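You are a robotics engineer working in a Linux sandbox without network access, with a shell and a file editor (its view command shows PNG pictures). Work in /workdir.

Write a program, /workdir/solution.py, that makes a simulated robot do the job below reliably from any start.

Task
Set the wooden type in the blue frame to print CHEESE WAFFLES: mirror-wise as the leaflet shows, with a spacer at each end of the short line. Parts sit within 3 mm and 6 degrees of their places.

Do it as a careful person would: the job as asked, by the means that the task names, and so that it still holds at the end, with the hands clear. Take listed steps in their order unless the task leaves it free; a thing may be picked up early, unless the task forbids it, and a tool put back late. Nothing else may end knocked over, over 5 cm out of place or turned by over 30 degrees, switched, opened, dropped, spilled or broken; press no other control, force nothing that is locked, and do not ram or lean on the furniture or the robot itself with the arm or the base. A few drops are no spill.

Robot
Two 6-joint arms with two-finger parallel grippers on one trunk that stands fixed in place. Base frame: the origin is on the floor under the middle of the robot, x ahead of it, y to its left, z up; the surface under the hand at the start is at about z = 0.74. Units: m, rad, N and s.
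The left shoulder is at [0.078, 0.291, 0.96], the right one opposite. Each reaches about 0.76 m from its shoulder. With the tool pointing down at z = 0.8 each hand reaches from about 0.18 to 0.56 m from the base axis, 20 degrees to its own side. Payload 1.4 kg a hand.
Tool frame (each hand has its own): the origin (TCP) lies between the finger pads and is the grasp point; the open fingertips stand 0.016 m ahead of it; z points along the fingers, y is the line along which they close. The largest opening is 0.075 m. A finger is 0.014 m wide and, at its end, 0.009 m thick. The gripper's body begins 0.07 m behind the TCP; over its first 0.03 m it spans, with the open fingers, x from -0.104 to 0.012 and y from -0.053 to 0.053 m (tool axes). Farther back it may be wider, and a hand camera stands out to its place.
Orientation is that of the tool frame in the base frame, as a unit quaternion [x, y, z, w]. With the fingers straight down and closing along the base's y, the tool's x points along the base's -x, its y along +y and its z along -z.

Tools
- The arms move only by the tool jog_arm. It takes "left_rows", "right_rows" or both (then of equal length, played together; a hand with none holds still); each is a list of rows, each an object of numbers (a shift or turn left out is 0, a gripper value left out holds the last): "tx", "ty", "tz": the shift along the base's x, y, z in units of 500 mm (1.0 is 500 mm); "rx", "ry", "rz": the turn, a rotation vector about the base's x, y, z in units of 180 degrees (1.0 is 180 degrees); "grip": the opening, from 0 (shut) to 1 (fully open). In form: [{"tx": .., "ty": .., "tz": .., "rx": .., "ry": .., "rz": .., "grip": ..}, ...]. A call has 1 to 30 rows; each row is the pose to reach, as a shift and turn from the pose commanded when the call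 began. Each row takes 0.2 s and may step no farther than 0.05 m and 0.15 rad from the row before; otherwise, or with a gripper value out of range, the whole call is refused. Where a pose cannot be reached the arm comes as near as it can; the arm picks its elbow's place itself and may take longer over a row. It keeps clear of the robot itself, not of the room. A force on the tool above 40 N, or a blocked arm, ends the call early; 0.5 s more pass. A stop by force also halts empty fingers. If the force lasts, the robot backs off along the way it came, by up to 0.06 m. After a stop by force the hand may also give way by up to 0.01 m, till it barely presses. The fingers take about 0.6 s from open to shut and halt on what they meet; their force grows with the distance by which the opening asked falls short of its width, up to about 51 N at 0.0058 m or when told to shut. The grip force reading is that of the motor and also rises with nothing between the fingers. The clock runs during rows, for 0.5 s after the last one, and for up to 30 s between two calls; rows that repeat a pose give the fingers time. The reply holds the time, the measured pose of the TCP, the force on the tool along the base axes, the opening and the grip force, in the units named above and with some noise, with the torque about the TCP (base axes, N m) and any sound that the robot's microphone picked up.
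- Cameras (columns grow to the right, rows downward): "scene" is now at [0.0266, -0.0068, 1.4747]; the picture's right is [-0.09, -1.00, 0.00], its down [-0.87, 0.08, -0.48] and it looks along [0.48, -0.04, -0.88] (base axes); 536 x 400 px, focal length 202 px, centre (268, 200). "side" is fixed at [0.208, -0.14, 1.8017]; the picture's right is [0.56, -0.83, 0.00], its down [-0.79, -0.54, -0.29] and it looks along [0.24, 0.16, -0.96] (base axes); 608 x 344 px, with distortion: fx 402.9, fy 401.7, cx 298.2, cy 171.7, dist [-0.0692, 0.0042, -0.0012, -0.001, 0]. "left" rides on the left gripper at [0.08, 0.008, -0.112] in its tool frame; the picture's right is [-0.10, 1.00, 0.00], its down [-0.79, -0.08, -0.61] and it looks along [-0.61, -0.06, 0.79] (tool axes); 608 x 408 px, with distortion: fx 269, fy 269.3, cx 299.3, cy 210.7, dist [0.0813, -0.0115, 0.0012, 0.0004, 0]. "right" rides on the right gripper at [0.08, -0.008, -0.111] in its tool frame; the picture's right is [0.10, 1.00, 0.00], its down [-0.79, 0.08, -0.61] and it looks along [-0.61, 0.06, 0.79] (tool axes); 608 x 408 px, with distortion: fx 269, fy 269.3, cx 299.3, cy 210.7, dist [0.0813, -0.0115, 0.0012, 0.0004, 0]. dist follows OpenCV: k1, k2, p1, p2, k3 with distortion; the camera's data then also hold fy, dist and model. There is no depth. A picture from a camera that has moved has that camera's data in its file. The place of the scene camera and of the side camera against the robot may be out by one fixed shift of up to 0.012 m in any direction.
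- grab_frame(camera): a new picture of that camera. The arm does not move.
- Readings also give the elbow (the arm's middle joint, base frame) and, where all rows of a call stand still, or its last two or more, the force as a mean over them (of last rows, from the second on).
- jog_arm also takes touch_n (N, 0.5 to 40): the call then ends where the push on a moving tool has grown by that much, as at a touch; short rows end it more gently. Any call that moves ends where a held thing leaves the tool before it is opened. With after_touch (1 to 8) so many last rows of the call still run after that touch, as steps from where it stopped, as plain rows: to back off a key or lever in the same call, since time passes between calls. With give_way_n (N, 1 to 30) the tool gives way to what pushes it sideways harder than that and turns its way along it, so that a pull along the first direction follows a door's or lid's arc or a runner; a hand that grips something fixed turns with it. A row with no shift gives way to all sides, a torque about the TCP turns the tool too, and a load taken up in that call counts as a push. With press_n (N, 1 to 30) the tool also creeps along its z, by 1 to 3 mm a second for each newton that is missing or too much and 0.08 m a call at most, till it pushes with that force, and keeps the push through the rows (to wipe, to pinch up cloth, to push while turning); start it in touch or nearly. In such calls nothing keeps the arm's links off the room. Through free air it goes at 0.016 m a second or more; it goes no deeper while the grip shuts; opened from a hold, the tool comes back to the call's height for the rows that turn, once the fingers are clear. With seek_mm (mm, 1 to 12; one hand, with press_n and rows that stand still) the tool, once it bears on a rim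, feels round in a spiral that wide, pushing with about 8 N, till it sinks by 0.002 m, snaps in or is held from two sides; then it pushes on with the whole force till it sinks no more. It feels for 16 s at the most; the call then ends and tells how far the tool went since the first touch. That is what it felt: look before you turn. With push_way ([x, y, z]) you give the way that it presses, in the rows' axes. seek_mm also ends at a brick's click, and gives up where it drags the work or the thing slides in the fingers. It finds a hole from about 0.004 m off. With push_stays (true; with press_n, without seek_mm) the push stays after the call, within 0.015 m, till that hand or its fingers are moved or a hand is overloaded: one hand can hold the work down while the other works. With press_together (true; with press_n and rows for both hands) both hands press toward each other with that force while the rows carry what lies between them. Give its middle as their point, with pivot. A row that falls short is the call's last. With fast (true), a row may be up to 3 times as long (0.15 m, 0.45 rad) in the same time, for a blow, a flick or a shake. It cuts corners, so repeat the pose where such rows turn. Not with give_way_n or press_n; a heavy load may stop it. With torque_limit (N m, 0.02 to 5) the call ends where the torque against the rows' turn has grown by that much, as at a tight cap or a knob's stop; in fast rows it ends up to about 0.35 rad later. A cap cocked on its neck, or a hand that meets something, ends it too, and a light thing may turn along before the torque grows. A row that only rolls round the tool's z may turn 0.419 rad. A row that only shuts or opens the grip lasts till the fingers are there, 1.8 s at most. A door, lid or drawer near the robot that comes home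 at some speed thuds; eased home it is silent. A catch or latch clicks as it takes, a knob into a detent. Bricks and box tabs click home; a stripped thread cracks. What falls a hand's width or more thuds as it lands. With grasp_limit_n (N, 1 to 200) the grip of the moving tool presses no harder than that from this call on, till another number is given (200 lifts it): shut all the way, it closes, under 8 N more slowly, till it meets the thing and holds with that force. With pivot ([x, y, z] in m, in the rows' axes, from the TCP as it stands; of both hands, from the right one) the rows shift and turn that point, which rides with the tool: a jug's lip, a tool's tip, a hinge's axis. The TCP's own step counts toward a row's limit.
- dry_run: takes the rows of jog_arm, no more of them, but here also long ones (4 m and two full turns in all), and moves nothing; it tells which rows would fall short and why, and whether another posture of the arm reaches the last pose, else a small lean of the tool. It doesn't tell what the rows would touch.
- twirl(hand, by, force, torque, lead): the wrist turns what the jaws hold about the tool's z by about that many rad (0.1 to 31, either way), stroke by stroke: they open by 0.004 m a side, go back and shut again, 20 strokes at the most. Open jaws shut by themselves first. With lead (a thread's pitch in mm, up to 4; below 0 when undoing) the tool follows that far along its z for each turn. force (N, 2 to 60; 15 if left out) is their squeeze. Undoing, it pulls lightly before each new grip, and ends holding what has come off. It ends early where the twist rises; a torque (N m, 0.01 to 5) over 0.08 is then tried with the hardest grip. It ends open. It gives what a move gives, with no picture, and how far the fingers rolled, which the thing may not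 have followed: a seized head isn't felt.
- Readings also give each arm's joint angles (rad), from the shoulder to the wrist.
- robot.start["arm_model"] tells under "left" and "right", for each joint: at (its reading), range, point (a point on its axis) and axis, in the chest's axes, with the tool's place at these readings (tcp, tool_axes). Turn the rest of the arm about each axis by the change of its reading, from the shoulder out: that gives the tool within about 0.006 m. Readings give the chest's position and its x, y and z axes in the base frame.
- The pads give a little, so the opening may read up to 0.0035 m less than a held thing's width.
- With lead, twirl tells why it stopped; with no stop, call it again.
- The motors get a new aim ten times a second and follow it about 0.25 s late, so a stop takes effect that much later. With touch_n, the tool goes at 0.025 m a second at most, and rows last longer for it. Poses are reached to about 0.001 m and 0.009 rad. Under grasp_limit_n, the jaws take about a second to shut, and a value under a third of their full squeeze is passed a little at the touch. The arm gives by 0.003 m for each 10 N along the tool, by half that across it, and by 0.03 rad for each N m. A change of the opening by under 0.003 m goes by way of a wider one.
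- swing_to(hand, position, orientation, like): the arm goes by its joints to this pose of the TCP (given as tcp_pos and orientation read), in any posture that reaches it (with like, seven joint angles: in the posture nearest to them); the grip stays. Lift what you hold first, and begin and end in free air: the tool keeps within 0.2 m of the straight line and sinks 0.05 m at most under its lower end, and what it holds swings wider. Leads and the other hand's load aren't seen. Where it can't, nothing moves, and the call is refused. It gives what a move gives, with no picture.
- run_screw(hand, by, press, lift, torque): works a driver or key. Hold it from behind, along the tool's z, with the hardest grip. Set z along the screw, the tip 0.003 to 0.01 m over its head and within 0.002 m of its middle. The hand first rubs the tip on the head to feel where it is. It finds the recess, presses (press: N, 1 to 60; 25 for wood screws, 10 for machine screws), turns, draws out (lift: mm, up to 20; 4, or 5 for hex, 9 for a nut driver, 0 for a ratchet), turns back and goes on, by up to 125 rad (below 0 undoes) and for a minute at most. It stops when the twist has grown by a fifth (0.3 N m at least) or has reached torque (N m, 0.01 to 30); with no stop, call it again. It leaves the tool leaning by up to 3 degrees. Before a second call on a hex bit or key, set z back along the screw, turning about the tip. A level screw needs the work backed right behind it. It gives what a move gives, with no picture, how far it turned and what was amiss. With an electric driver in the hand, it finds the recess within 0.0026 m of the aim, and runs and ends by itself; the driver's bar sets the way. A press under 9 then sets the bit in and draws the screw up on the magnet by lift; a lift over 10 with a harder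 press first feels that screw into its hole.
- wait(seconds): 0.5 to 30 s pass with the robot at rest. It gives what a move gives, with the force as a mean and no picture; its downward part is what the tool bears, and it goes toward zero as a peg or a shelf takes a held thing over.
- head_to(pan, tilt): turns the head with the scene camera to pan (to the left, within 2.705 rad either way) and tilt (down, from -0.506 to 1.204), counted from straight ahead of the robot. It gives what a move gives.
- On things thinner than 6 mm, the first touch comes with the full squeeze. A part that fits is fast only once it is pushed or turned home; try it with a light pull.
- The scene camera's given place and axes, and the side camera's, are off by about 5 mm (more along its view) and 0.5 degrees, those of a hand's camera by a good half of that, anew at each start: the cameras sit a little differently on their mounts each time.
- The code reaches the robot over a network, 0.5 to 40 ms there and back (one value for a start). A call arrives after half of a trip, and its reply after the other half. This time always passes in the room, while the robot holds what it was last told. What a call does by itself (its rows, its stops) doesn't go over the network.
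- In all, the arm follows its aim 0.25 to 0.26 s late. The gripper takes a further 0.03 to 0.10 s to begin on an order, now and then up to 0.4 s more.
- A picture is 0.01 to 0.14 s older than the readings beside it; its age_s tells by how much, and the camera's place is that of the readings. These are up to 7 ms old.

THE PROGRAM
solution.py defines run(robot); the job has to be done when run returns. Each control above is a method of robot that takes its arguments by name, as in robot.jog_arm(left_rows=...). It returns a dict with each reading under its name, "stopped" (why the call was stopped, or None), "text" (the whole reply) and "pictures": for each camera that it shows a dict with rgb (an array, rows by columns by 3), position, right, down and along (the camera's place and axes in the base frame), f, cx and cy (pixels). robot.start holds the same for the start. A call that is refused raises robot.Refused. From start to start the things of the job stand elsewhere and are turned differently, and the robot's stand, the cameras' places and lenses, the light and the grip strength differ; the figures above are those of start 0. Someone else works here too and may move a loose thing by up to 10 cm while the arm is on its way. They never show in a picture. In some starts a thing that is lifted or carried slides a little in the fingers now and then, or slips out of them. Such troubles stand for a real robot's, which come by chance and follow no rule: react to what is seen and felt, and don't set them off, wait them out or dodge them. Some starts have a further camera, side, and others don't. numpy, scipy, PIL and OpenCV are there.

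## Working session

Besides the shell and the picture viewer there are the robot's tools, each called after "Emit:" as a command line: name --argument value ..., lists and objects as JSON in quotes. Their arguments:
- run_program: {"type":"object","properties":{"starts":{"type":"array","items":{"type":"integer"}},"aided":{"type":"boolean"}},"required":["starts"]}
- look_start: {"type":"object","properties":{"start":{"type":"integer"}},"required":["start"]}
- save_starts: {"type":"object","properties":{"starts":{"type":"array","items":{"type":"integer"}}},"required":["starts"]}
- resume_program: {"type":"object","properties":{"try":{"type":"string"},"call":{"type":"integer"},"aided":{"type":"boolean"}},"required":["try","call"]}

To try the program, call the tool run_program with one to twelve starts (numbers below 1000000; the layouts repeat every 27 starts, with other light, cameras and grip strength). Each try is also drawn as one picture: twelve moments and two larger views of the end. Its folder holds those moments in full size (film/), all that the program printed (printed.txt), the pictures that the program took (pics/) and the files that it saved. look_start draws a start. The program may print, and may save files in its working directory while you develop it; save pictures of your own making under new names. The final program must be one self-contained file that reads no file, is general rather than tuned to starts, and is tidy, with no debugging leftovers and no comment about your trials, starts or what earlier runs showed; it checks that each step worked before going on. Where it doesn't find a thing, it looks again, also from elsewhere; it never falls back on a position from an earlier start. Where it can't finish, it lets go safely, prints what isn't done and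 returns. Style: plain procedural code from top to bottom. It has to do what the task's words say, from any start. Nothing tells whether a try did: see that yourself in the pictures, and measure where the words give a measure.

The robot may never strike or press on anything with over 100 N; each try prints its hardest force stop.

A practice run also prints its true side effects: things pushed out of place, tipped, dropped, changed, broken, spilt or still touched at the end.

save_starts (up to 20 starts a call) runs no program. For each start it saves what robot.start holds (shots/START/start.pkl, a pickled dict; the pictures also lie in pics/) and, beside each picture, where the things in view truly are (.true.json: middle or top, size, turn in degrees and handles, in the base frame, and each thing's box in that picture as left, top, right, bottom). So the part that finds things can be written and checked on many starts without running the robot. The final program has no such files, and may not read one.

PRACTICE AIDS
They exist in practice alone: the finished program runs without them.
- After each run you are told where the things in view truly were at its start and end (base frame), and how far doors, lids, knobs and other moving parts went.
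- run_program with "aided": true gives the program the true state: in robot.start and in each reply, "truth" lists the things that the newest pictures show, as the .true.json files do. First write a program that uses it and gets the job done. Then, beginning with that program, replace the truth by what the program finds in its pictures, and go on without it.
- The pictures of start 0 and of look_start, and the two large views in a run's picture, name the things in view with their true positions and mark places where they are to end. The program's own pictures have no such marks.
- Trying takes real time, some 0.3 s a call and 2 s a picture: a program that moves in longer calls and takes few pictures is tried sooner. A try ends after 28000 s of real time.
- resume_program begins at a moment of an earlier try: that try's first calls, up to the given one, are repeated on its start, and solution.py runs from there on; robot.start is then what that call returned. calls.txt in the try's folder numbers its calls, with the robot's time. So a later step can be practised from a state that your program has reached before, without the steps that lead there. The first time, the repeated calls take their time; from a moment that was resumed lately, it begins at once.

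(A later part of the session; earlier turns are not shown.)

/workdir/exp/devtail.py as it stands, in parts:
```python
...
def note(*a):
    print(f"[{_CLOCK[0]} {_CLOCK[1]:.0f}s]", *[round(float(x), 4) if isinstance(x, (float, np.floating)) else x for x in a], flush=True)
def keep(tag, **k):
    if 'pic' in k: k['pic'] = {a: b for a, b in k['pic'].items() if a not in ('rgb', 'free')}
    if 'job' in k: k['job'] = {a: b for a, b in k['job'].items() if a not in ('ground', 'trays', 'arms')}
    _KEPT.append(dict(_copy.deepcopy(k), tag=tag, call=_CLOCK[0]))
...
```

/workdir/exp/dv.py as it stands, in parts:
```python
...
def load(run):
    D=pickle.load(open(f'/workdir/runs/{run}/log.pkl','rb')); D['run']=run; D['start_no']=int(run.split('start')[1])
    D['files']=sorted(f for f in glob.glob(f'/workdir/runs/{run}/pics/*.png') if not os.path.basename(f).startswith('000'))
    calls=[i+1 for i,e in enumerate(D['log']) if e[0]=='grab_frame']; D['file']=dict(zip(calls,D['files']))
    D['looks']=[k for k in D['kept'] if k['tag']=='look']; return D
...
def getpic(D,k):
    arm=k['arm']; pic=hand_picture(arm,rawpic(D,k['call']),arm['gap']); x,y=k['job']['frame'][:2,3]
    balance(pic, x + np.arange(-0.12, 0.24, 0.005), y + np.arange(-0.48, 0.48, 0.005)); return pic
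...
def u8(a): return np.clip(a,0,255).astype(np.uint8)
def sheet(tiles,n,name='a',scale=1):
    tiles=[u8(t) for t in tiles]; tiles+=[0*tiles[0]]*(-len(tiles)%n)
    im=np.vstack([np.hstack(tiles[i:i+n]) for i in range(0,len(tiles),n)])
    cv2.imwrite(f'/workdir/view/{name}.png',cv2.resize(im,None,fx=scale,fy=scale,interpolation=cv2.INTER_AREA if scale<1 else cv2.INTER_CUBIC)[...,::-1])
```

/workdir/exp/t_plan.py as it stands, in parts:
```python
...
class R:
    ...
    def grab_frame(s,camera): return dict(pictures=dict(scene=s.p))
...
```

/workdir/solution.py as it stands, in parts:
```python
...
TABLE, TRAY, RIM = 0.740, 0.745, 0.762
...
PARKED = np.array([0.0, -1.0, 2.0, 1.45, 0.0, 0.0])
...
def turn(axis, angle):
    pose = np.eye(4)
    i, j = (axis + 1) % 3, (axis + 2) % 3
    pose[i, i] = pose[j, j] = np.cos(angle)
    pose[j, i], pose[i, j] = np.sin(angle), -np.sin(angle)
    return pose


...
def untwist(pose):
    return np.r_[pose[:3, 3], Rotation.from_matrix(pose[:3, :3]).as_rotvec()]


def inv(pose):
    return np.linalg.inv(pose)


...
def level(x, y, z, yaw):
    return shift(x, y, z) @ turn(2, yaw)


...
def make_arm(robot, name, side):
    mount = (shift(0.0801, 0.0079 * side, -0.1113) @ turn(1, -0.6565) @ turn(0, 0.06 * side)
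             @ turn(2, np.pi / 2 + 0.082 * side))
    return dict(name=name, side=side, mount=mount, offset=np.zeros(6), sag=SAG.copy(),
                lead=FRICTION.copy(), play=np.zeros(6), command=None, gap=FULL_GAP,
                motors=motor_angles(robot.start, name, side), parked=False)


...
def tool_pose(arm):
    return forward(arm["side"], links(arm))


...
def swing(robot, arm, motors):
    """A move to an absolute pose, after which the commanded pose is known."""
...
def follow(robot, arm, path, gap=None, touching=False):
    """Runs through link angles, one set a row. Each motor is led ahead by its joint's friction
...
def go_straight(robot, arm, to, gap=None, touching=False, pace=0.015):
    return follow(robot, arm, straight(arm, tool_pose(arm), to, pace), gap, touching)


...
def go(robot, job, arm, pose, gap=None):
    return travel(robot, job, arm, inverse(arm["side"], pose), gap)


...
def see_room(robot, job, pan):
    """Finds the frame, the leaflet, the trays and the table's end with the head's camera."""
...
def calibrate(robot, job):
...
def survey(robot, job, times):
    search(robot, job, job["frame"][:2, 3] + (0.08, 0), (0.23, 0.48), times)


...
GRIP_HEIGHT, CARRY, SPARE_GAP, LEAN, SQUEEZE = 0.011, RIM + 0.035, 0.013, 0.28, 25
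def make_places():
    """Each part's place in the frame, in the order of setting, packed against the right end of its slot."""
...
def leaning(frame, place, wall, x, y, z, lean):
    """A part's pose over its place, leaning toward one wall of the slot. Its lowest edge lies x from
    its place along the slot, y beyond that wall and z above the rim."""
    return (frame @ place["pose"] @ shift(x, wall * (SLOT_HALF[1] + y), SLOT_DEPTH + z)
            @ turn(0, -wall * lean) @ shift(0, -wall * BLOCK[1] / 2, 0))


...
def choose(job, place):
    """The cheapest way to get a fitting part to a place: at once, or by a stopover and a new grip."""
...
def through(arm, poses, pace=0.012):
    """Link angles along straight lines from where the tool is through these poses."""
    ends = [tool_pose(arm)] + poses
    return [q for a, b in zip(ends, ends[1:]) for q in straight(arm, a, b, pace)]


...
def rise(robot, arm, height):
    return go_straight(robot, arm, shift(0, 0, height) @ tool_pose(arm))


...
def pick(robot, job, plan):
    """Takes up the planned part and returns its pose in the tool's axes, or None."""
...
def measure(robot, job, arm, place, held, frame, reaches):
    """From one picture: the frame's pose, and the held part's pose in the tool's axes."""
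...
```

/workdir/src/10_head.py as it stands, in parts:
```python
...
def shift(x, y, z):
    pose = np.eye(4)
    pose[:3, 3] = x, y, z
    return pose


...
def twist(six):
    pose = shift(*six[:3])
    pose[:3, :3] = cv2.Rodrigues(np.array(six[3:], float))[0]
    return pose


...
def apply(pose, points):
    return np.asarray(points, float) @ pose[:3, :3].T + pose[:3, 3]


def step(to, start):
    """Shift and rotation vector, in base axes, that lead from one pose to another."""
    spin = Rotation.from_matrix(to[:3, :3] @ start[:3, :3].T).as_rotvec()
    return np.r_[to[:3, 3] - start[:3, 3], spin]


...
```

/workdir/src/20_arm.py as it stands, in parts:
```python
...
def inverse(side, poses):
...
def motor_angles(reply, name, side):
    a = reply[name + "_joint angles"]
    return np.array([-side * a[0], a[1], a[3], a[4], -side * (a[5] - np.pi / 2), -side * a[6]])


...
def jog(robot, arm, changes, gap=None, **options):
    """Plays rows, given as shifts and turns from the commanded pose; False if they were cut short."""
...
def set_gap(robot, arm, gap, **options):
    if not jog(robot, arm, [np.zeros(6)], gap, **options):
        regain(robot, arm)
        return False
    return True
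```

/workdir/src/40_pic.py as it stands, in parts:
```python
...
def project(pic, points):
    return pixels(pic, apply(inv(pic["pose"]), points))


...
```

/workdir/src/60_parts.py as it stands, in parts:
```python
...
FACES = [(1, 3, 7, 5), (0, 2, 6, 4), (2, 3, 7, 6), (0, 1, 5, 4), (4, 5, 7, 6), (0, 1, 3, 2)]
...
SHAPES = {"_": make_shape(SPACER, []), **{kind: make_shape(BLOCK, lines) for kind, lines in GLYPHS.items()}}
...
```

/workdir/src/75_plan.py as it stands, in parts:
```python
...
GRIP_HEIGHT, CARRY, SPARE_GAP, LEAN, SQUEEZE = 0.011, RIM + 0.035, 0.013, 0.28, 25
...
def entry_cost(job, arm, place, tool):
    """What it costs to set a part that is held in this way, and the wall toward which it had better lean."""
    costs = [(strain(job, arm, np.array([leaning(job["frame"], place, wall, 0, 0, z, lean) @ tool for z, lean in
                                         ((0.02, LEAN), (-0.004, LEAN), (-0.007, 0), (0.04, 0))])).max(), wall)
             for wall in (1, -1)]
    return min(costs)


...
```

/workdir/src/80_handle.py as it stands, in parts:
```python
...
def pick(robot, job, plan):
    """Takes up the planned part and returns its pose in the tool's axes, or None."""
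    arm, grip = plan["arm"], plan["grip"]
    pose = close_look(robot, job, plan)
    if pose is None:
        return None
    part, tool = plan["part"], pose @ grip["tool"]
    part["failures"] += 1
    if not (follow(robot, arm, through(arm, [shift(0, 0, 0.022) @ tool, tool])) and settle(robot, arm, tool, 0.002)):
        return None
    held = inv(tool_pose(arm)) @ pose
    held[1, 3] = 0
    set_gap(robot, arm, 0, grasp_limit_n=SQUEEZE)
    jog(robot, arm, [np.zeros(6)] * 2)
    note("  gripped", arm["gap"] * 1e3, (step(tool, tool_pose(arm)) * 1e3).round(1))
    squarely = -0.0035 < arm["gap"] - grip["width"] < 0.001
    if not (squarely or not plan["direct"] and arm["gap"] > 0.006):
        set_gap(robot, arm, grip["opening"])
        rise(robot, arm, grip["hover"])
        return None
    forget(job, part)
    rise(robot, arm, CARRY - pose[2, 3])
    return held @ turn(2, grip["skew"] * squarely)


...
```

Emit:
run_program --starts '[0,8]' --aided true

```text
start 0: the program ran to its end; ended at 618 s after 374 calls; force stops 0; side effects: none; picture: runs/009_start0/film.png
truly, at the start (base frame, m): type frame middle [0.381, -0.034, 0.751], turned 95.0 degrees; letter c block middle [0.538, -0.233, 0.752], turned 70.0 degrees; letter h block middle [0.544, -0.376, 0.752], turned -35.0 degrees; letter e block middle [0.28, 0.204, 0.752], turned 179.0 degrees; letter e block middle [0.375, -0.265, 0.757], turned 109.0 degrees; letter s block middle [0.487, -0.134, 0.752], turned -71.0 degrees; letter e block middle [0.577, 0.172, 0.752], turned -176.0 degrees; letter w block middle [0.281, 0.0, 0.752], turned 74.0 degrees; letter a block middle [0.507, 0.03, 0.752], turned -62.0 degrees; letter f block middle [0.327, -0.249, 0.757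], turned -84.0 degrees; letter f block middle [0.322, 0.31, 0.752], turned 3.0 degrees; letter l block middle [0.543, -0.168, 0.752], turned -62.0 degrees; letter e block middle [0.598, 0.232, 0.752], turned 172.0 degrees; letter s block middle [0.499, -0.026, 0.752], turned -162.0 degrees; metal spacer middle [0.288, -0.082, 0.75], turned -156.0 degrees; metal spacer middle [0.319, 0.147, 0.755], turned -3.0 degrees
truly, at the end (base frame, m): type frame middle [0.381, -0.034, 0.751], turned 95.0 degrees; letter c block middle [0.524, -0.091, 0.752], turned 104.0 degrees; letter h block middle [0.544, -0.376, 0.752], turned -35.0 degrees; letter e block middle [0.28, 0.204, 0.752], turned 179.0 degrees; letter e block middle [0.375, -0.265, 0.757], turned 109.0 degrees; letter s block middle [0.487, -0.134, 0.752], turned -71.0 degrees; letter e block middle [0.577, 0.172, 0.752], turned -176.0 degrees; letter w block middle [0.281, 0.0, 0.752], turned 74.0 degrees; letter a block middle [0.507, 0.03, 0.752], turned -62.0 degrees; letter f block middle [0.327, -0.249, 0.757], turned -84.0 degrees; letter f block middle [0.322, 0.31, 0.752], turned 3.0 degrees; letter l block middle [0.543, -0.168, 0.752], turned -62.0 degrees; letter e block middle [0.598, 0.232, 0.752], turned 172.0 degrees; letter s block middle [0.499, -0.026, 0.752], turned -162.0 degrees; metal spacer middle [0.288, -0.082, 0.75], turned -156.0 degrees; metal spacer middle [0.413, -0.099, 0.757], turned 153.0 degrees
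   frame [-0.4  0.7 -0.8 -6.9 -5.5 -1.8]
[312 514s]   dipped [-0.2 -0.   1.4  3.4  2.6 -1.7]
[313 517s]   righted [-5.9 -0.5  6.7  6.4  8.4  3.5]
[314 517s]   held 0.95 [  1.1   0.3   0.9  10.7 -15.6 -22.5]
[314 517s]   frame [-0.7 -0.4 -1.4 -2.6  2.6  3.8]
[314 517s]   in slot [ -4.   -0.    9.2  19.7  -9.7 -22.8]
[318 522s]   held 0.96 [-2.4 -0.2 -2.1 -1.  44.  -4.1]
[318 522s]   frame [-0.2 -1.5 -1.4 -7.3 -4.5  5. ]
[320 526s]   dipped [-2.2  0.   0.9  0.1  4.9  2.1]
[321 529s]   righted [-6.6  4.6  6.7 25.7  8.9  6.6]
[322 529s]   held 0.96 [  0.6  -0.    0.4  -6.1 -18.4   6.9]
[322 529s]   frame [-0.8  1.3 -0.3 -0.7  1.9 -0.6]
[322 529s]   in slot [ -5.2   3.3   7.5  20.4 -11.5  13.9]
[326 534s]   held 0.96 [-1.  -0.2 -1.  -4.1 16.5  3.9]
[326 534s]   frame [ 0.5  0.6 -1.3 -7.5 -4.1 -1.7]
[328 538s]   dipped [ 0.6 -0.7  0.1  0.6 -1.4 -2.6]
[329 541s]   righted [-6.7  5.4  5.9 23.9 11.8  9.9]
[330 541s]   held 0.96 [  1.2   0.4   1.3  14.2 -20.  -15.5]
[330 541s]   frame [-0.9  0.2 -1.2 -2.5 -4.1  4.5]
[330 541s]   in slot [ -4.4   5.4   8.2  40.7  -4.  -10.4]
[336 553s] PLAN C right True 0.0702 0.0 0.0
[338 555s]   seen 0.9072 0.94 [-2.  0. -5. 22.]
[339 557s]    settle [-0.  -2.2 -2.3 -2.6  4.5 -2.3]
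[340 558s]    settle [  0.7  -1.4  -1.8  -1.9   2.7 -10.3]
[342 560s]   gripped 27.2 [ 0.7 -0.4 -0.4 -0.3 -2.3 -8.3]
[346 568s]   held 0.97 [-1.5 -0.3 -2.7 -0.4 -9.5 16.9]
[346 568s]   frame [-0.7  0.1 -1.  -9.  -3.7 -1.8]
[348 572s]   dipped [-1.4 -0.2 -0.2  2.1  0.2  4.4]
[349 576s]   righted [-6.2  3.   5.2 19.7  4.9  4.6]
[350 576s]   held 0.96 [ 1.1  0.4  1.2  8.3 -7.5  6.7]
[350 576s]   frame [-0.4  0.6 -1.1 -0.3  2.4  2.2]
[350 576s]   in slot [-4.7  2.6  7.6 28.3 -5.   9.1]
[354 581s]   held 0.97 [ -1.4  -0.4  -1.4 -12.1  16.9  -5.1]
[354 581s]   frame [ 0.3  0.1 -1.3 -6.8 -5.1  3.4]
[356 585s]   dipped [ 2.2 -3.5 -0.4 -6.4 -8.1 -4.6]
[357 588s]   righted [-6.9  3.2  5.3 19.  10.7  4.9]
[358 588s]   held 0.96 [  1.4   0.2   1.6   4.2 -12.8  11.4]
[358 588s]   frame [-0.2  0.5 -0.7 -1.4  1.6 -0.6]
[358 588s]   in slot [-5.3  2.9  7.7 24.6 -3.8 16.7]
[362 593s]   held 0.97 [ -1.3  -0.5  -1.3 -17.   16.1  -8.3]
[362 593s]   frame [ 0.3 -0.2 -1.3 -7.9 -5.1 -0.2]
[364 597s]   dipped [-0.8  0.2  0.4  2.5  1.9 -3.9]
[365 600s]   righted [-7.5  4.2  5.8 19.9 10.   3. ]
[366 600s]   held 0.97 [  1.4   0.1   1.6  -2.5 -16.6  24.3]
[366 600s]   frame [-0.9  0.2 -1.  -2.8 -2.2  3. ]
[366 600s]   in slot [-5.   3.9  8.3 20.4 -4.6 24.2]
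[374 618s] cpu 52.3059

start 8: the program ran to its end; ended at 917 s after 560 calls; force stops 1, the hardest at 40 N; side effects: none; picture: runs/009_start8/film.png
truly, at the start (base frame, m): type frame middle [0.338, 0.05, 0.751], turned -90.0 degrees; letter c block middle [0.332, -0.343, 0.752], turned -171.0 degrees; letter h block middle [0.313, -0.17, 0.757], turned 120.0 degrees; letter e block middle [0.473, 0.33, 0.752], turned 56.0 degrees; letter e block middle [0.469, -0.014, 0.752], turned 102.0 degrees; letter s block middle [0.393, -0.356, 0.752], turned -157.0 degrees; letter e block middle [0.479, 0.418, 0.752], turned -174.0 degrees; letter w block middle [0.245, 0.161, 0.752], turned -132.0 degrees; letter a block middle [0.519, 0.218, 0.752], turned -144.0 degrees; letter f block middle [0.229, -0.071, 0.752], turned -171.0 degrees; letter f block middle [0.475, 0.078, 0.752], turned -61.0 degrees; letter l block middle [0.564, -0.228, 0.752], turned 114.0 degrees; letter e block middle [0.468, 0.139, 0.752], turned -26.0 degrees; letter s block middle [0.482, -0.081, 0.752], turned 96.0 degrees; metal spacer middle [0.313, -0.125, 0.755], turned -121.0 degrees; metal spacer middle [0.414, 0.336, 0.755], turned -22.0 degrees
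truly, at the end (base frame, m): type frame middle [0.338, 0.05, 0.751], turned -90.0 degrees; letter c block middle [0.382, -0.184, 0.757], turned 90.0 degrees; letter h block middle [0.313, -0.17, 0.757], turned 120.0 degrees; letter e block middle [0.473, 0.33, 0.752], turned 56.0 degrees; letter e block middle [0.469, -0.014, 0.752], turned 102.0 degrees; letter s block middle [0.393, -0.356, 0.752], turned -157.0 degrees; letter e block middle [0.479, 0.418, 0.752], turned -174.0 degrees; letter w block middle [0.245, 0.161, 0.752], turned -132.0 degrees; letter a block middle [0.519, 0.218, 0.752], turned -144.0 degrees; letter f block middle [0.229, -0.071, 0.752], turned -171.0 degrees; letter f block middle [0.475, 0.078, 0.752], turned -61.0 degrees; letter l block middle [0.564, -0.228, 0.752], turned 114.0 degrees; letter e block middle [0.468, 0.139, 0.752], turned -26.0 degrees; letter s block middle [0.482, -0.081, 0.752], turned 96.0 degrees; metal spacer middle [0.313, -0.125, 0.755], turned -121.0 degrees; metal spacer middle [0.365, -0.014, 0.757], turned -134.0 degrees
]
[497 810s]   held 0.77 [  0.5   0.2  -3.4   3.4 -63.8   7.6]
[497 810s]   frame [  0.3  -0.   -1.4  -7.  -10.6  -0.1]
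[499 814s]   dipped [0.7 2.  3.8 4.  0.5 1.7]
[500 818s]   righted [-4.9  4.   9.8 10.3 14.1 -4.4]
[501 818s]   held 0.96 [ -0.8  -0.5  -2.  -25.   15.5  38.7]
[501 818s]   frame [-0.9 -0.5 -1.1 -4.5 -0.3  2.5]
[501 818s]   in slot [-4.8  3.9  9.1 -9.8 29.8 32.1]
[505 822s]   held 0.94 [ -0.5   0.1  -0.5   5.3  14.  -24.1]
[505 822s]   frame [-0.2  0.7 -1.1 -6.6 -8.  -2.4]
[507 826s]   dipped [ 0.2  0.9  2.5  3.1  2.9 -0.4]
[508 830s]   righted [-6.2  4.8  8.  15.2 17.2  0.8]
[509 830s]   held 0.97 [ 0.3 -0.   0.3 -0.1  3.3 16.4]
[509 830s]   frame [-1.1 -1.2 -0.7 -5.1 -1.1  6.4]
[509 830s]   in slot [-4.6  5.6  9.1 20.3 21.3 10.8]
[513 834s]   held 0.95 [  0.1   0.1   0.1   6.7  -4.6 -17.9]
[513 834s]   frame [-1.  -1.1 -0.5 -9.4 -6.4  3.8]
[515 838s]   dipped [-0.5  2.   1.9  8.6  4.8  1.6]
[516 842s]   righted [-5.9  3.8  7.4 10.5 16.8 -3.1]
[517 842s]   held 0.98 [ 0.3  0.   0.3  0.6  2.9 12.3]
[517 842s]   frame [-0.1 -0.1 -1.6 -2.9 -3.1  1.3]
[517 842s]   in slot [-5.4  3.9  9.2 14.2 22.7  7.9]
[523 854s] PLAN C right True 0.0702 0.0 0.0
[525 855s]   seen 0.9197 0.97 [ -1.   2.  -3. -22.]
[526 858s]    settle [ 0.3 -1.2  0.4  1.1 -1.3  2. ]
[528 860s]   gripped 26.8 [ 0.9 -1.7  0.8  1.3 -2.3  3. ]
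[532 868s]   held 0.95 [-3.  -0.1 -4.6 -0.4 -5.1  1.8]
[532 868s]   frame [ 0.3  0.2 -0.9 -6.5 -8.5 -0.3]
[534 872s]   dipped [ 1.2 -0.   0.6  3.8 -0.4  3.8]
[535 875s]   righted [-7.2  5.1  6.4 19.9 17.4 -1.7]
[536 875s]   held 0.97 [  0.1  -0.1   0.3 -13.   12.7  23.3]
[536 875s]   frame [-0.6 -0.7 -1.1 -5.8 -0.2  3.9]
[536 875s]   in slot [-6.4  5.4  8.  12.9 30.1 18. ]
[540 880s]   held 0.95 [  0.2  -0.2  -0.2  -7.3 -20.5   4.8]
[540 880s]   frame [  0.3   0.3  -1.2  -7.7 -10.2   0.7]
[542 884s]   dipped [-0.9  1.   2.   2.5  7.7  0.9]
[543 887s]   righted [-4.8  3.6  6.8 14.9 10.4  3.6]
[544 887s]   held 0.97 [ 0.1  0.2  0.5  4.1 14.4 -4. ]
[544 887s]   frame [-0.4 -1.  -1.  -4.8 -1.3  2.5]
[544 887s]   in slot [-4.2  4.6  8.4 23.8 26.2 -2.7]
[548 892s]   held 0.95 [ -0.8  -0.1  -1.2   5.1 -11.  -13.6]
[548 892s]   frame [-0.4 -0.7 -0.8 -7.8 -8.4  3.8]
[550 896s]   dipped [ 1.6 -0.  -0.   2.8 -3.1  4.2]
[551 900s]   righted [-6.3  4.8  5.9 18.  13.7  3.2]
[552 900s]   held 0.97 [ 0.2  0.   0.6 -6.7 17.9 13.9]
[552 900s]   frame [-0.2  0.  -1.1 -3.9 -0.6 -3.4]
[552 900s]   in slot [-6.1  4.9  7.7 15.3 32.  20.8]
[560 916s] cpu 74.8068
```

```bash
cd /workdir; head -42 runs/009_start8/printed.txt | cut -c1-200; cd exp; cat >> dv.py <<'E'
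def outline(im,pic,kind,pose,col,z=1,org=(0,0)):
    c=(project(pic,apply(pose,SHAPES[kind]['corners']))-org+.5)*z-.5
    for f in FACES: cv2.polylines(im,[np.round(c[list(f)]*16).astype(np.int32)],True,col,1,cv2.LINE_AA,4)
def fit_tile(D,k,half=70,z=3,draw=True):
    pic=getpic(D,k); P=k['fit']['pose'] if k['fit'] else k['guess']; u=project(pic,apply(P,[0,0,.01])); org=np.round(u).astype(int)-half
    im=cv2.resize(u8(cv2.getRectSubPix(pic['rgb'],(2*half,2*half),tuple(org+half-.5))),None,fx=z,fy=z,interpolation=cv2.INTER_CUBIC)
    if draw: outline(im,pic,k['kind'],P,(0,255,0),z,org)
    cv2.putText(im,str(k['call']),(4,14),0,.5,(255,255,0)); return im
def fits(D): return [k for k in D['kept'] if k['tag']=='fit']
E
cat > t3.py <<'E'
from dv import *
D=load('009_start8'); F=fits(D)
sheet([fit_tile(D,k,60,3,False) for k in F[:4]]+[fit_tile(D,k,60,3) for k in F if k['call'] in (525,532,536,540)],4)
E
python3 t3.py
```

```text
[4 4s] leaflet 0.9201
[37 53s] calibrated 16 [1.2 1.4 1.2 1.9 1.5 0.6 4.6 0.6 0.8 1.5 1.8 2.7 2.5 1.6 1.4 2.2] [0.3499 0.0463 0.762 ] [array([-13.7,   0.3,  -0.2, -44.8, -22.8, -29.7]), array([-25. ,   8.8,  -6.1,   3.1,  
[72 120s] map P0.90 S0.90 _0.95 C0.93 L0.93 F0.95 H0.93 S0.91 E0.95 O0.95 _0.96 F0.93 U0.93 W0.95 E0.92 A0.91 E0.95 E0.93
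[72 120s] PLAN _ left True 0.0 0.0 0.0
[74 124s]   seen 0.8883 0.97 [ 0. -1.  2. 23.]
[75 126s]    settle [ 1.2 -0.1  0.4 -1.7 -1.6 -6.1]
[77 129s]   gripped 26.8 [  0.2   0.1   0.8  -1.9   3.3 -10.1]
[81 135s]   held 0.79 [  1.3  -0.1  -0.6  -3.6 -18.4 -10.5]
[81 135s]   frame [ 1.3  0.6 -0.  -3.6 -0.1  1.6]
[83 139s]   dipped [-0.6  0.3  0.9 -2.5  0.6  2.7]
[84 142s]   righted [  2.1   3.3   7.2  15.9 -19.3   1.4]
[85 142s]   held 0.77 [ -5.4  -0.1   4.1  -6.6 114.    0.9]
[85 142s]   frame [ 0.3  0.4 -0.2 -0.8 -3.  -1.8]
[85 142s]   in slot [-3.7  2.8 11.3  9.9 97.7  5.1]
[89 147s]   held 0.82 [   1.4   -0.5    2.1  -30.6 -113.8   -4.8]
[89 147s]   frame [-0.1 -0.4 -0.2 -4.7  0.6 -1.8]
[91 152s]   dipped [ 0.6  2.9  3.2  4.  -2.9  2.6]
[92 155s]   righted [-0.5  2.6 12.8 18.7 -7.4  1.7]
[93 155s]   held 0.75 [ -2.9  -0.2   0.   -5.3 107.8 -27.7]
[93 155s]   frame [ 0.9  0.3 -0.3 -1.6 -4.5 -0.1]
[93 155s]   in slot [ -4.2   2.2  12.8  15.  105.2 -24.8]
[97 160s]   held 0.77 [  0.5  -0.7   2.1 -25.1 -83.8  44.6]
[97 160s]   frame [ 0.1  0.5  0.3 -3.2 -0.7  2.7]
[99 164s]   dipped [-0.8  0.5  5.8 -2.8  2.   1.9]
[100 168s]   righted [-2.9  2.5 13.3 17.9 -1.1  7.2]
[101 168s]   held 0.73 [ -1.3  -0.2  -1.1   2.3  80.7 -63.9]
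[101 168s]   frame [ 0.6  0.1 -1.1 -4.  -1.9 -3.4]
[101 168s]   in slot [ -5.    2.5  13.3  23.7  82.3 -52.5]
[107 178s] PLAN _ left True 0.0 0.0 0.0
[109 179s]   seen 0.8877 0.98 [-1.  1. -3. 53.]
[110 182s]    settle [ 0.1 -1.  -0.  -5.  -1.4  1.1]
[112 184s]   gripped 27.2 [ 0.7 -2.2  0.3 -5.3 -3.4 -5.9]
[116 190s]   held 0.87 [ 1.7 -0.1 -0.7 -4.5 -4.1 -4.5]
[116 190s]   frame [-0.1 -0.4  0.1 -5.2 -1.  -1.7]
[118 194s]   dipped [-0.5 -0.3  0.1  1.1 -0.8  0.1]
[119 197s]   righted [  2.3   5.3   9.6  22.4 -20.4   3.6]
[120 197s]   held 0.77 [ -0.4  -0.1  -0.8  -5.2 -31.5 -15.5]
[120 197s]   frame [ 0.7  0.3 -0.5 -0.2 -2.6 -1.1]
[120 197s]   in slot [  1.2   5.    9.1  17.7 -49.1 -11.2]
[124 202s]   held 0.78 [-0.5  0.   0.1 -3.7 22.1 13.6]
[124 202s]   frame [ 0.2  0.1 -0.1 -3.3 -1.6 -0.3]
[126 206s]   dipped [ 0.1  1.   1.2  3.  -1.7 -3.9]
```

View /workdir/view/a.png

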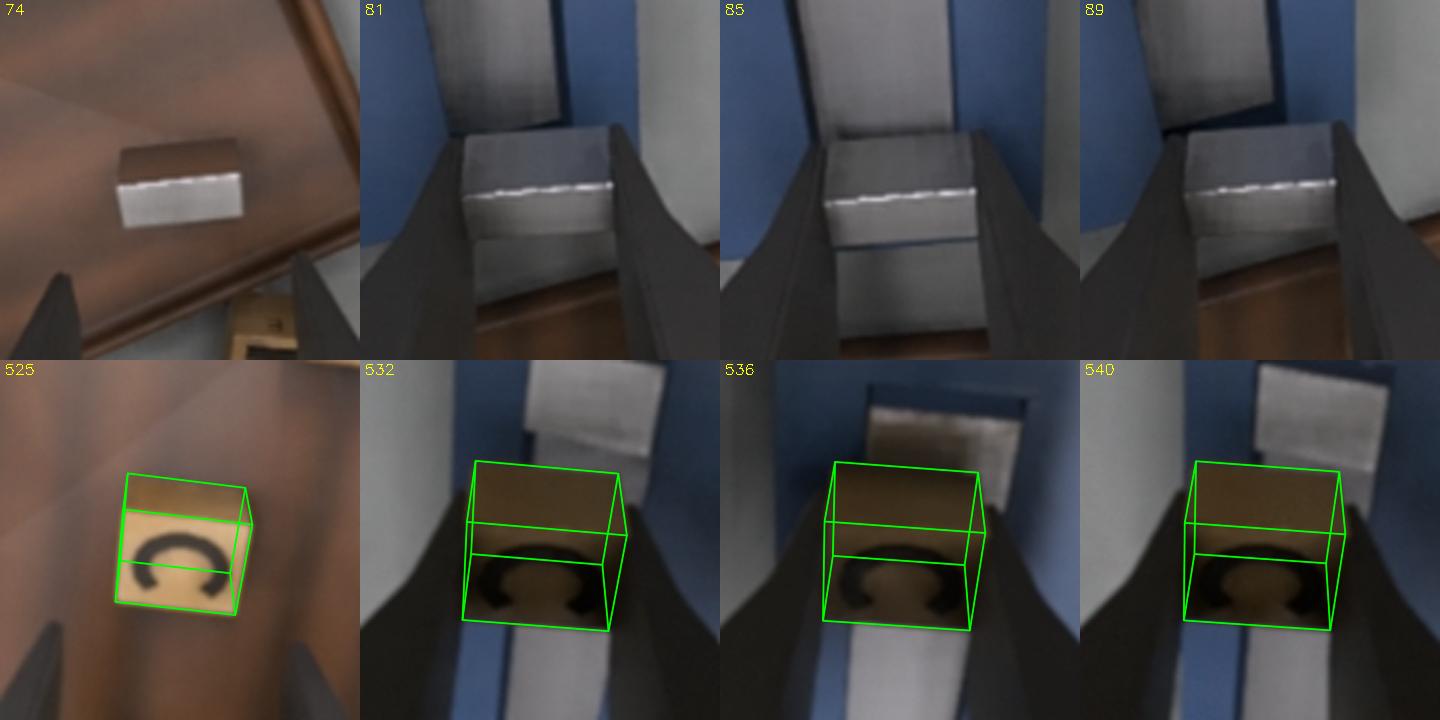

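```bash
cd /workdir; cat > exp/x1.py <<'E'


def probe(robot, job, arm, label, frame, place, held):
    r = robot.grab_frame(camera=arm["name"])
    est = tool_pose(arm) @ held
    T = r.get("truth", [])
    ts = [t for t in T if "frame" not in t["name"]]
    t = min(ts, key=lambda t: np.linalg.norm(np.array(t["centre"]) - est[:3, 3]))
    f = job.setdefault("tf", [t for t in robot.start["truth"] if "frame" in t["name"]][0])
    F = level(*f["centre"][:2], RIM, np.radians(f["yaw"]))
    if F[:3, 0] @ frame[:3, 0] < 0: F = F @ turn(2, np.pi)
    h = (0, 0, 0.0117 if place["kind"] != "_" else 0.01)
    e = apply(inv(frame @ place["pose"]) @ est, h) - h
    tr = apply(inv(F @ place["pose"]), t["centre"]) - h
    note(f"{label:8s} est", (e * 1e3).round(1), "rx", round(untwist(inv(frame) @ est)[3] * 57.3, 1), "true", (tr * 1e3).round(1), t["tilt"])
    keep("probe", arm=arm, job=job, label=label, frame=frame, held=held, kind=place["kind"])


def run(robot):
    arms = [make_arm(robot, "left", 1), make_arm(robot, "right", -1)]
    job = dict(arms=arms, parts=[], places=make_places())
    for arm in arms:
        swing(robot, arm, PARKED)
        arm["parked"] = True
    see_room(robot, job, 0)
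    calibrate(robot, job)
    survey(robot, job, 2)
    place = job["places"][2]
    place["first"] = True
    plan = choose(job, place)
    arm = plan["arm"]
    note(arm["name"], plan["direct"], plan["cost"])
    held = pick(robot, job, plan)
    frame = job["frame"]
    for wall, lean in ((1, 0.28), (-1, 0.28), (1, 0.14)):
        def at(x, y, z, share=1):
            return leaning(frame, place, wall, x, y, z, lean * share) @ inv(held)
        go(robot, job, arm, at(-0.005, -0.004, CARRY - RIM)); go_straight(robot, arm, at(-0.005, -0.004, 0.02))
        frame, _ = measure(robot, job, arm, place, held, frame, (16, 10, 6, 4, 3))
        x = -0.003
        for label, pose in (("above", at(x, -0.004, 0.004)), ("dip", at(x, -0.004, -0.004)), ("slide", at(x, 0.002, -0.004)), ("half", at(x, 0.002, -0.0045, 0.5)),
                            ("right", at(x, 0.002, -0.005, 0)), ("down", at(x, 0, -0.0075, 0))):
            follow(robot, arm, through(arm, [pose], 0.003), touching=True)
            probe(robot, job, arm, label, frame, place, held)
        rise(robot, arm, 0.04)
E
cat > bx.sh <<'E'
#!/bin/bash
# build an experiment: sources + exp/$1.py (overrides run) + recorder
cat src/[0-9]*.py exp/$1.py exp/devtail.py > solution.py; python3 -c "compile(open('solution.py').read(),'s','exec')"
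E
chmod +x bx.sh; ./bx.sh x1
```

```text
(no output)
```

Emit:
run_program --starts '[8]' --aided true

```text
start 8: the program ran to its end; ended at 183 s after 128 calls; force stops 0; side effects: tf c1 is still touched; picture: runs/010_start8/film.png
truly, at the start (base frame, m): type frame middle [0.338, 0.05, 0.751], turned -90.0 degrees; letter c block middle [0.332, -0.343, 0.752], turned -171.0 degrees; letter h block middle [0.313, -0.17, 0.757], turned 120.0 degrees; letter e block middle [0.473, 0.33, 0.752], turned 56.0 degrees; letter e block middle [0.469, -0.014, 0.752], turned 102.0 degrees; letter s block middle [0.393, -0.356, 0.752], turned -157.0 degrees; letter e block middle [0.479, 0.418, 0.752], turned -174.0 degrees; letter w block middle [0.245, 0.161, 0.752], turned -132.0 degrees; letter a block middle [0.519, 0.218, 0.752], turned -144.0 degrees; letter f block middle [0.229, -0.071, 0.752], turned -171.0 degrees; letter f block middle [0.475, 0.078, 0.752], turned -61.0 degrees; letter l block middle [0.564, -0.228, 0.752], turned 114.0 degrees; letter e block middle [0.468, 0.139, 0.752], turned -26.0 degrees; letter s block middle [0.482, -0.081, 0.752], turned 96.0 degrees; metal spacer middle [0.313, -0.125, 0.755], turned -121.0 degrees; metal spacer middle [0.414, 0.336, 0.755], turned -22.0 degrees
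truly, at the end (base frame, m): type frame middle [0.338, 0.05, 0.751], turned -90.0 degrees; letter c block middle [0.332, -0.343, 0.752], turned -171.0 degrees; letter h block middle [0.368, 0.017, 0.816], turned -90.0 degrees; letter e block middle [0.473, 0.33, 0.752], turned 56.0 degrees; letter e block middle [0.469, -0.014, 0.752], turned 102.0 degrees; letter s block middle [0.393, -0.356, 0.752], turned -157.0 degrees; letter e block middle [0.479, 0.418, 0.752], turned -174.0 degrees; letter w block middle [0.245, 0.161, 0.752], turned -132.0 degrees; letter a block middle [0.519, 0.218, 0.752], turned -144.0 degrees; letter f block middle [0.229, -0.071, 0.752], turned -171.0 degrees; letter f block middle [0.475, 0.078, 0.752], turned -61.0 degrees; letter l block middle [0.564, -0.228, 0.752], turned 114.0 degrees; letter e block middle [0.468, 0.139, 0.752], turned -26.0 degrees; letter s block middle [0.482, -0.081, 0.752], turned 96.0 degrees; metal spacer middle [0.313, -0.125, 0.755], turned -121.0 degrees; metal spacer middle [0.414, 0.336, 0.755], turned -22.0 degrees
[4 4s] leaflet 0.9172
[37 54s] calibrated 16 [1.4 1.9 0.9 1.6 2.1 0.8 0.9 0.9 1.  1.3 1.7 2.5 2.3 1.6 1.5 2.2] [0.3485 0.0468 0.762 ] [array([-13.8,  -6. ,   5.8, -44.2, -21.6, -33.6]), array([-21.9,   6.6,  -2.9,   2.4,   6.7,  35.7])]
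[70 119s] map S0.89 S0.93 P0.89 _0.94 C0.94 H0.94 F0.93 L0.92 E0.95 A0.94 W0.94 E0.94 L0.82 _0.96 E0.94 U0.94 O0.97 F0.95 E0.94
[70 119s] right True 0.0
[73 126s]   seen 0.9534 0.97 [0. 1. 1. 6.]
[74 128s]    settle [ 0.4  0.8  0.5  2.4 -6.5  1.8]
[76 131s]   gripped 26.9 [ 1.2  1.   1.7  1.8 -4.7  1.8]
[83 141s]   held 0.98 [ -3.7  -0.9  -4.6 -21.6 -19.1  24.8]
[83 141s]   frame [  1.7  -1.3  -1.2 -11.6  -1.    0.4]
[85 144s] above    est [ 0.2  0.  12.1] rx -16.3 true [ 1.7  2.  14.3] 16
[87 145s] dip      est [-5.6  4.3 12.8] rx -15.3 true [-4.3  6.  15.3] 15
[89 146s] slide    est [-1.3 12.  14.6] rx -14.9 true [-0.3 13.  16.3] 15
[91 148s] half     est [1.8 6.4 8.3] rx -7.8 true [ 3.7  7.  11.3] 7
[93 150s] right    est [1.4 5.  7.2] rx 0.4 true [ 3.7  5.  10.3] 1
[95 151s] down     est [0.6 4.4 7.2] rx 0.4 true [ 3.7  4.  10.3] 1
[99 156s]   held 0.96 [-3.  -0.1 -2.3 17.8 32.3  1.3]
[99 156s]   frame [-1.3  0.3  0.5 -3.  -5.5  2.9]
[101 158s] above    est [-4.5  0.5 19.8] rx 16.4 true [-3.3 -0.  22.3] 17
[103 160s] dip      est [-4.7  0.6 12.7] rx 16.5 true [-4.3 -0.  15.3] 17
[105 162s] slide    est [-2.  -4.2  9.9] rx 16.5 true [-1.3 -5.  13.3] 17
[107 163s] half     est [-3.2 -2.1 10.6] rx 8.2 true [-1.3 -3.  13.3] 8
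[109 165s] right    est [-2.5  0.3  9.9] rx 0.4 true [-1.3 -0.  12.3] 1
[111 167s] down     est [-2.1  0.6  6.9] rx 0.5 true [-1.3  1.   9.3] 1
[115 171s]   held 0.97 [-3.5 -0.5 -3.6  3.   0.6 13.3]
[115 171s]   frame [ 0.5 -0.5 -0.5 -3.2  5.1 -1.7]
[117 174s] above    est [-4.   0.9 17.3] rx -7.5 true [-3.3  2.  20.3] 8
[119 176s] dip      est [-4.7  0.7  8.7] rx -7.6 true [-3.3  1.  10.3] 8
[121 177s] slide    est [-3.   6.9 10. ] rx -7.7 true [-2.3  7.  12.3] 8
[123 178s] half     est [-3.3  6.6  8.2] rx -3.5 true [-2.3  6.  10.3] 4
[125 180s] right    est [-1.6  5.2  7.2] rx 0.2 true [-0.3  4.  10.3] 0
[127 182s] down     est [-2.8  4.6  7.9] rx 0.7 true [-1.3  4.  10.3] 1
[128 183s] cpu 29.4222
```

```bash
cd /workdir/exp; cat >> dv.py <<'E'
def moves(D):
    """per jog: side, commanded joint rows, motors before/after, call number"""
    cmd={}; mot={n:motor_angles(D['start'],n,s) for n,s in (('left',1),('right',-1))}; out=[]
    for i,(name,k,r) in enumerate(D['log']):
        if isinstance(r,str) or name=='grab_frame': continue
        if name=='swing_to':
            P=shift(*k['position']); P[:3,:3]=Rotation.from_quat(k['orientation']).as_matrix(); cmd[k['hand']]=P
        if name=='jog_arm':
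            n='left' if 'left_rows' in k else 'right'; s=1 if n=='left' else -1
            if cmd.get(n) is not None:
                Ps=[cmd[n]]
                for row in k[n+'_rows']:
                    P=twist([0,0,0]+[row[a]*np.pi for a in ('rx','ry','rz')])@cmd[n]; P[:3,3]=cmd[n][:3,3]+[row[a]*.5 for a in ('tx','ty','tz')]; Ps.append(P)
                cmd[n]=None if r['stopped'] else Ps[-1]
                if not r['stopped']: out.append(dict(call=i+1,side=s,cmd=inverse(s,np.array(Ps)),q0=mot[n],q1=motor_angles(r,n,s),force=np.array(r[n+'_force']),gap=r[n+'_finger_gap']))
        for n,s in (('left',1),('right',-1)):
            if n+'_joint angles' in r: mot[n]=motor_angles(r,n,s)
    return out
E
cat > t3.py <<'E'
from dv import *
D=load('010_start8')
I=lambda a:' '.join(f'{x*1e3:4.0f}' for x in a)
for m in moves(D):
    if 74<=m['call']<=126: print(m['call'],f"{len(m['cmd'])-1:2d}",'dcmd',I((m['cmd'][-1]-m['cmd'][0])[:5]),'| dq',I((m['q1']-m['q0'])[:5]),'| cmd-q',I((m['cmd'][-1]-m['q1'])[:5]),'| Fz',round(m['force'][2]))
E
python3 t3.py
```

```text
74  8 dcmd    5  137   53 -200   17 | dq    6  134   50 -197    2 | cmd-q    8   14   18  -20   -0 | Fz 3
75  1 dcmd    0    0    0    0    0 | dq    0    0    7   -9    0 | cmd-q    8   14   11  -11   -0 | Fz 2
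76  2 dcmd    0    0    0    0    0 | dq    0    0    0    0    0 | cmd-q    8   14   11  -11   -0 | Fz 3
77  6 dcmd  -11 -193  -99  254    2 | dq   -6 -158  -70  232    0 | cmd-q    2  -21  -17   11    2 | Fz -4
78 17 dcmd  470 1062 -1726  826 -212 | dq  466 1008 -1731  833 -194 | cmd-q    6   34  -12    4  -16 | Fz 2
79  5 dcmd    0   64 -213  149    0 | dq    0    0   -2    3    0 | cmd-q    6   98 -223  150  -16 | Fz 0
81  1 dcmd    0    0    0    0    0 | dq    0    2   -2   -3    0 | cmd-q    1    3  -24    7   -2 | Fz -1
82  4 dcmd   -5  -25   60   16  -16 | dq   -2   -5   33   12   -4 | cmd-q   -2  -17    3   11  -14 | Fz -2
84  8 dcmd  -20  -11   89  -55   -6 | dq  -12  -11  108  -45   -3 | cmd-q  -10  -18  -16    1  -17 | Fz -1
86  4 dcmd   25   44   -8  -27   -0 | dq    7    4  -14  -16   -4 | cmd-q    8   22  -10  -10  -13 | Fz 1
88  4 dcmd  -33   53 -106   82   40 | dq  -20   31  -69   42   16 | cmd-q   -5   44  -47   30   11 | Fz 0
90  6 dcmd   63 -260  454 -337   93 | dq   48 -195  390 -278  101 | cmd-q   10  -22   16  -29    3 | Fz 0
92  5 dcmd   41 -127  247 -219  102 | dq   41 -130  248 -220  102 | cmd-q   10  -18   15  -29    3 | Fz 0
94  5 dcmd    3   17   14  -12  -38 | dq    2    0    0   -1   -4 | cmd-q   11   -1   29  -40  -31 | Fz 2
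96  5 dcmd  -15  -71 -113  172   33 | dq   -5  -41  -63  118    4 | cmd-q    1  -32  -21   14   -2 | Fz -4
97  6 dcmd  103 -180  374 -376  232 | dq   98 -178  339 -345  205 | cmd-q    7  -33   14  -17   25 | Fz -1
98  3 dcmd    1   68   23  -47    3 | dq    1   12   23  -46    6 | cmd-q    6   22   14  -17   22 | Fz 2
100  9 dcmd  -10   31   12  -38  -18 | dq   -3   28   19  -47    0 | cmd-q   -1   25    7   -8    3 | Fz 4
102  6 dcmd   -3   15    9  -23    0 | dq   -2   12    9  -23    0 | cmd-q   -2   28    7   -8    3 | Fz 3
104  5 dcmd   23  -33   22    6   20 | dq   14   -2   15   -1   12 | cmd-q    8   -3   13   -1   11 | Fz 1
106  5 dcmd  -73   94 -185  179 -158 | dq  -57   63 -148  160 -136 | cmd-q   -8   27  -24   18  -11 | Fz 1
108  5 dcmd  -45   97 -183  175 -110 | dq  -46   92 -180  175 -108 | cmd-q   -7   32  -27   18  -13 | Fz 1
110  5 dcmd   22   10   -8   -2   41 | dq    9   14  -12    7   14 | cmd-q    6   28  -23    9   14 | Fz 1
112  5 dcmd  -10 -112  -61  121  -11 | dq   -5  -57  -59  117   -2 | cmd-q    1  -27  -25   14    5 | Fz -3
113  5 dcmd  -50  196 -273  225 -133 | dq  -42  134 -267  218 -114 | cmd-q   -7   34  -31   21  -14 | Fz 0
114  4 dcmd   26   18   75  -82   17 | dq   12   21   49  -54    2 | cmd-q    7   31   -5   -7    1 | Fz 2
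116  8 dcmd  -28    4   57  -63  -22 | dq  -12    9   38  -58   -3 | cmd-q   -9   26   14  -12  -18 | Fz 2
118  6 dcmd   23   10   13  -23   -0 | dq    7    9   17  -28   -2 | cmd-q    7   27   10   -7  -16 | Fz 3
120  4 dcmd  -32   24  -79   56   19 | dq  -18   22  -48   32    0 | cmd-q   -7   29  -21   16    3 | Fz 1
122  4 dcmd   43 -128  169 -149   72 | dq   28  -68  129 -115   61 | cmd-q    8  -31   19  -17   14 | Fz -1
124  4 dcmd   21  -58  116 -106   52 | dq   19  -57  113  -96   51 | cmd-q   10  -32   22  -28   15 | Fz 0
126  5 dcmd    3   -2   14  -12  -40 | dq    2  -16   26  -25   -6 | cmd-q   11  -18   10  -15  -19 | Fz 0
```

```bash
cd /workdir; python3 - <<'E'
s=open('exp/x1.py').read()
a=s.index('    place = job["places"][2]')
s=s[:a]+'''    place = job["places"][2]
    place["first"] = True
    plan = choose(job, place)
    arm = plan["arm"]
    note(arm["name"], plan["direct"], plan["cost"])
    held = pick(robot, job, plan)
    frame = job["frame"]
    wall = entry_cost(job, arm, place, inv(held))[1]
    for lean, deep in ((0.28, -0.008), (0.2, -0.008), (0.28, -0.011), (0.12, -0.006)):
        def at(x, y, z, share=1):
            return leaning(frame, place, wall, x, y, z, lean * share) @ inv(held)
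        go(robot, job, arm, at(-0.005, -0.004, CARRY - RIM)); go_straight(robot, arm, at(-0.005, -0.004, 0.02))
        frame, _ = measure(robot, job, arm, place, held, frame, (16, 10, 6, 4, 3))
        x = -0.005
        for label, pose in (("dip", at(x, -0.004, deep)), ("slide", at(x, 0.005, deep)),
                            ("right", at(x, 0.004, deep, 0)), ("down", at(x, 0, -0.013, 0))):
            follow(robot, arm, through(arm, [pose], 0.005), touching=True)
            probe(robot, job, arm, label, frame, place, held)
        rise(robot, arm, 0.04)
'''
open('exp/x1.py','w').write(s)
s=open('src/80_handle.py').read()
s=s.replace('''    note("  gripped", arm["gap"] * 1e3, (step(tool, tool_pose(arm)) * 1e3).round(1))
''','''    note("  gripped", arm["gap"] * 1e3, (step(tool, tool_pose(arm)) * 1e3).round(1))
''').replace('''    held = inv(tool_pose(arm)) @ pose
    held[1, 3] = 0
    set_gap(robot, arm, 0, grasp_limit_n=SQUEEZE)
    jog(robot, arm, [np.zeros(6)] * 2)
''','''    set_gap(robot, arm, 0, grasp_limit_n=SQUEEZE)
    jog(robot, arm, [np.zeros(6)] * 2)
    held = inv(tool_pose(arm)) @ pose
    held[1, 3] = 0
''')
open('src/80_handle.py','w').write(s)
E
./bx.sh x1
```

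```text
(no output)
```

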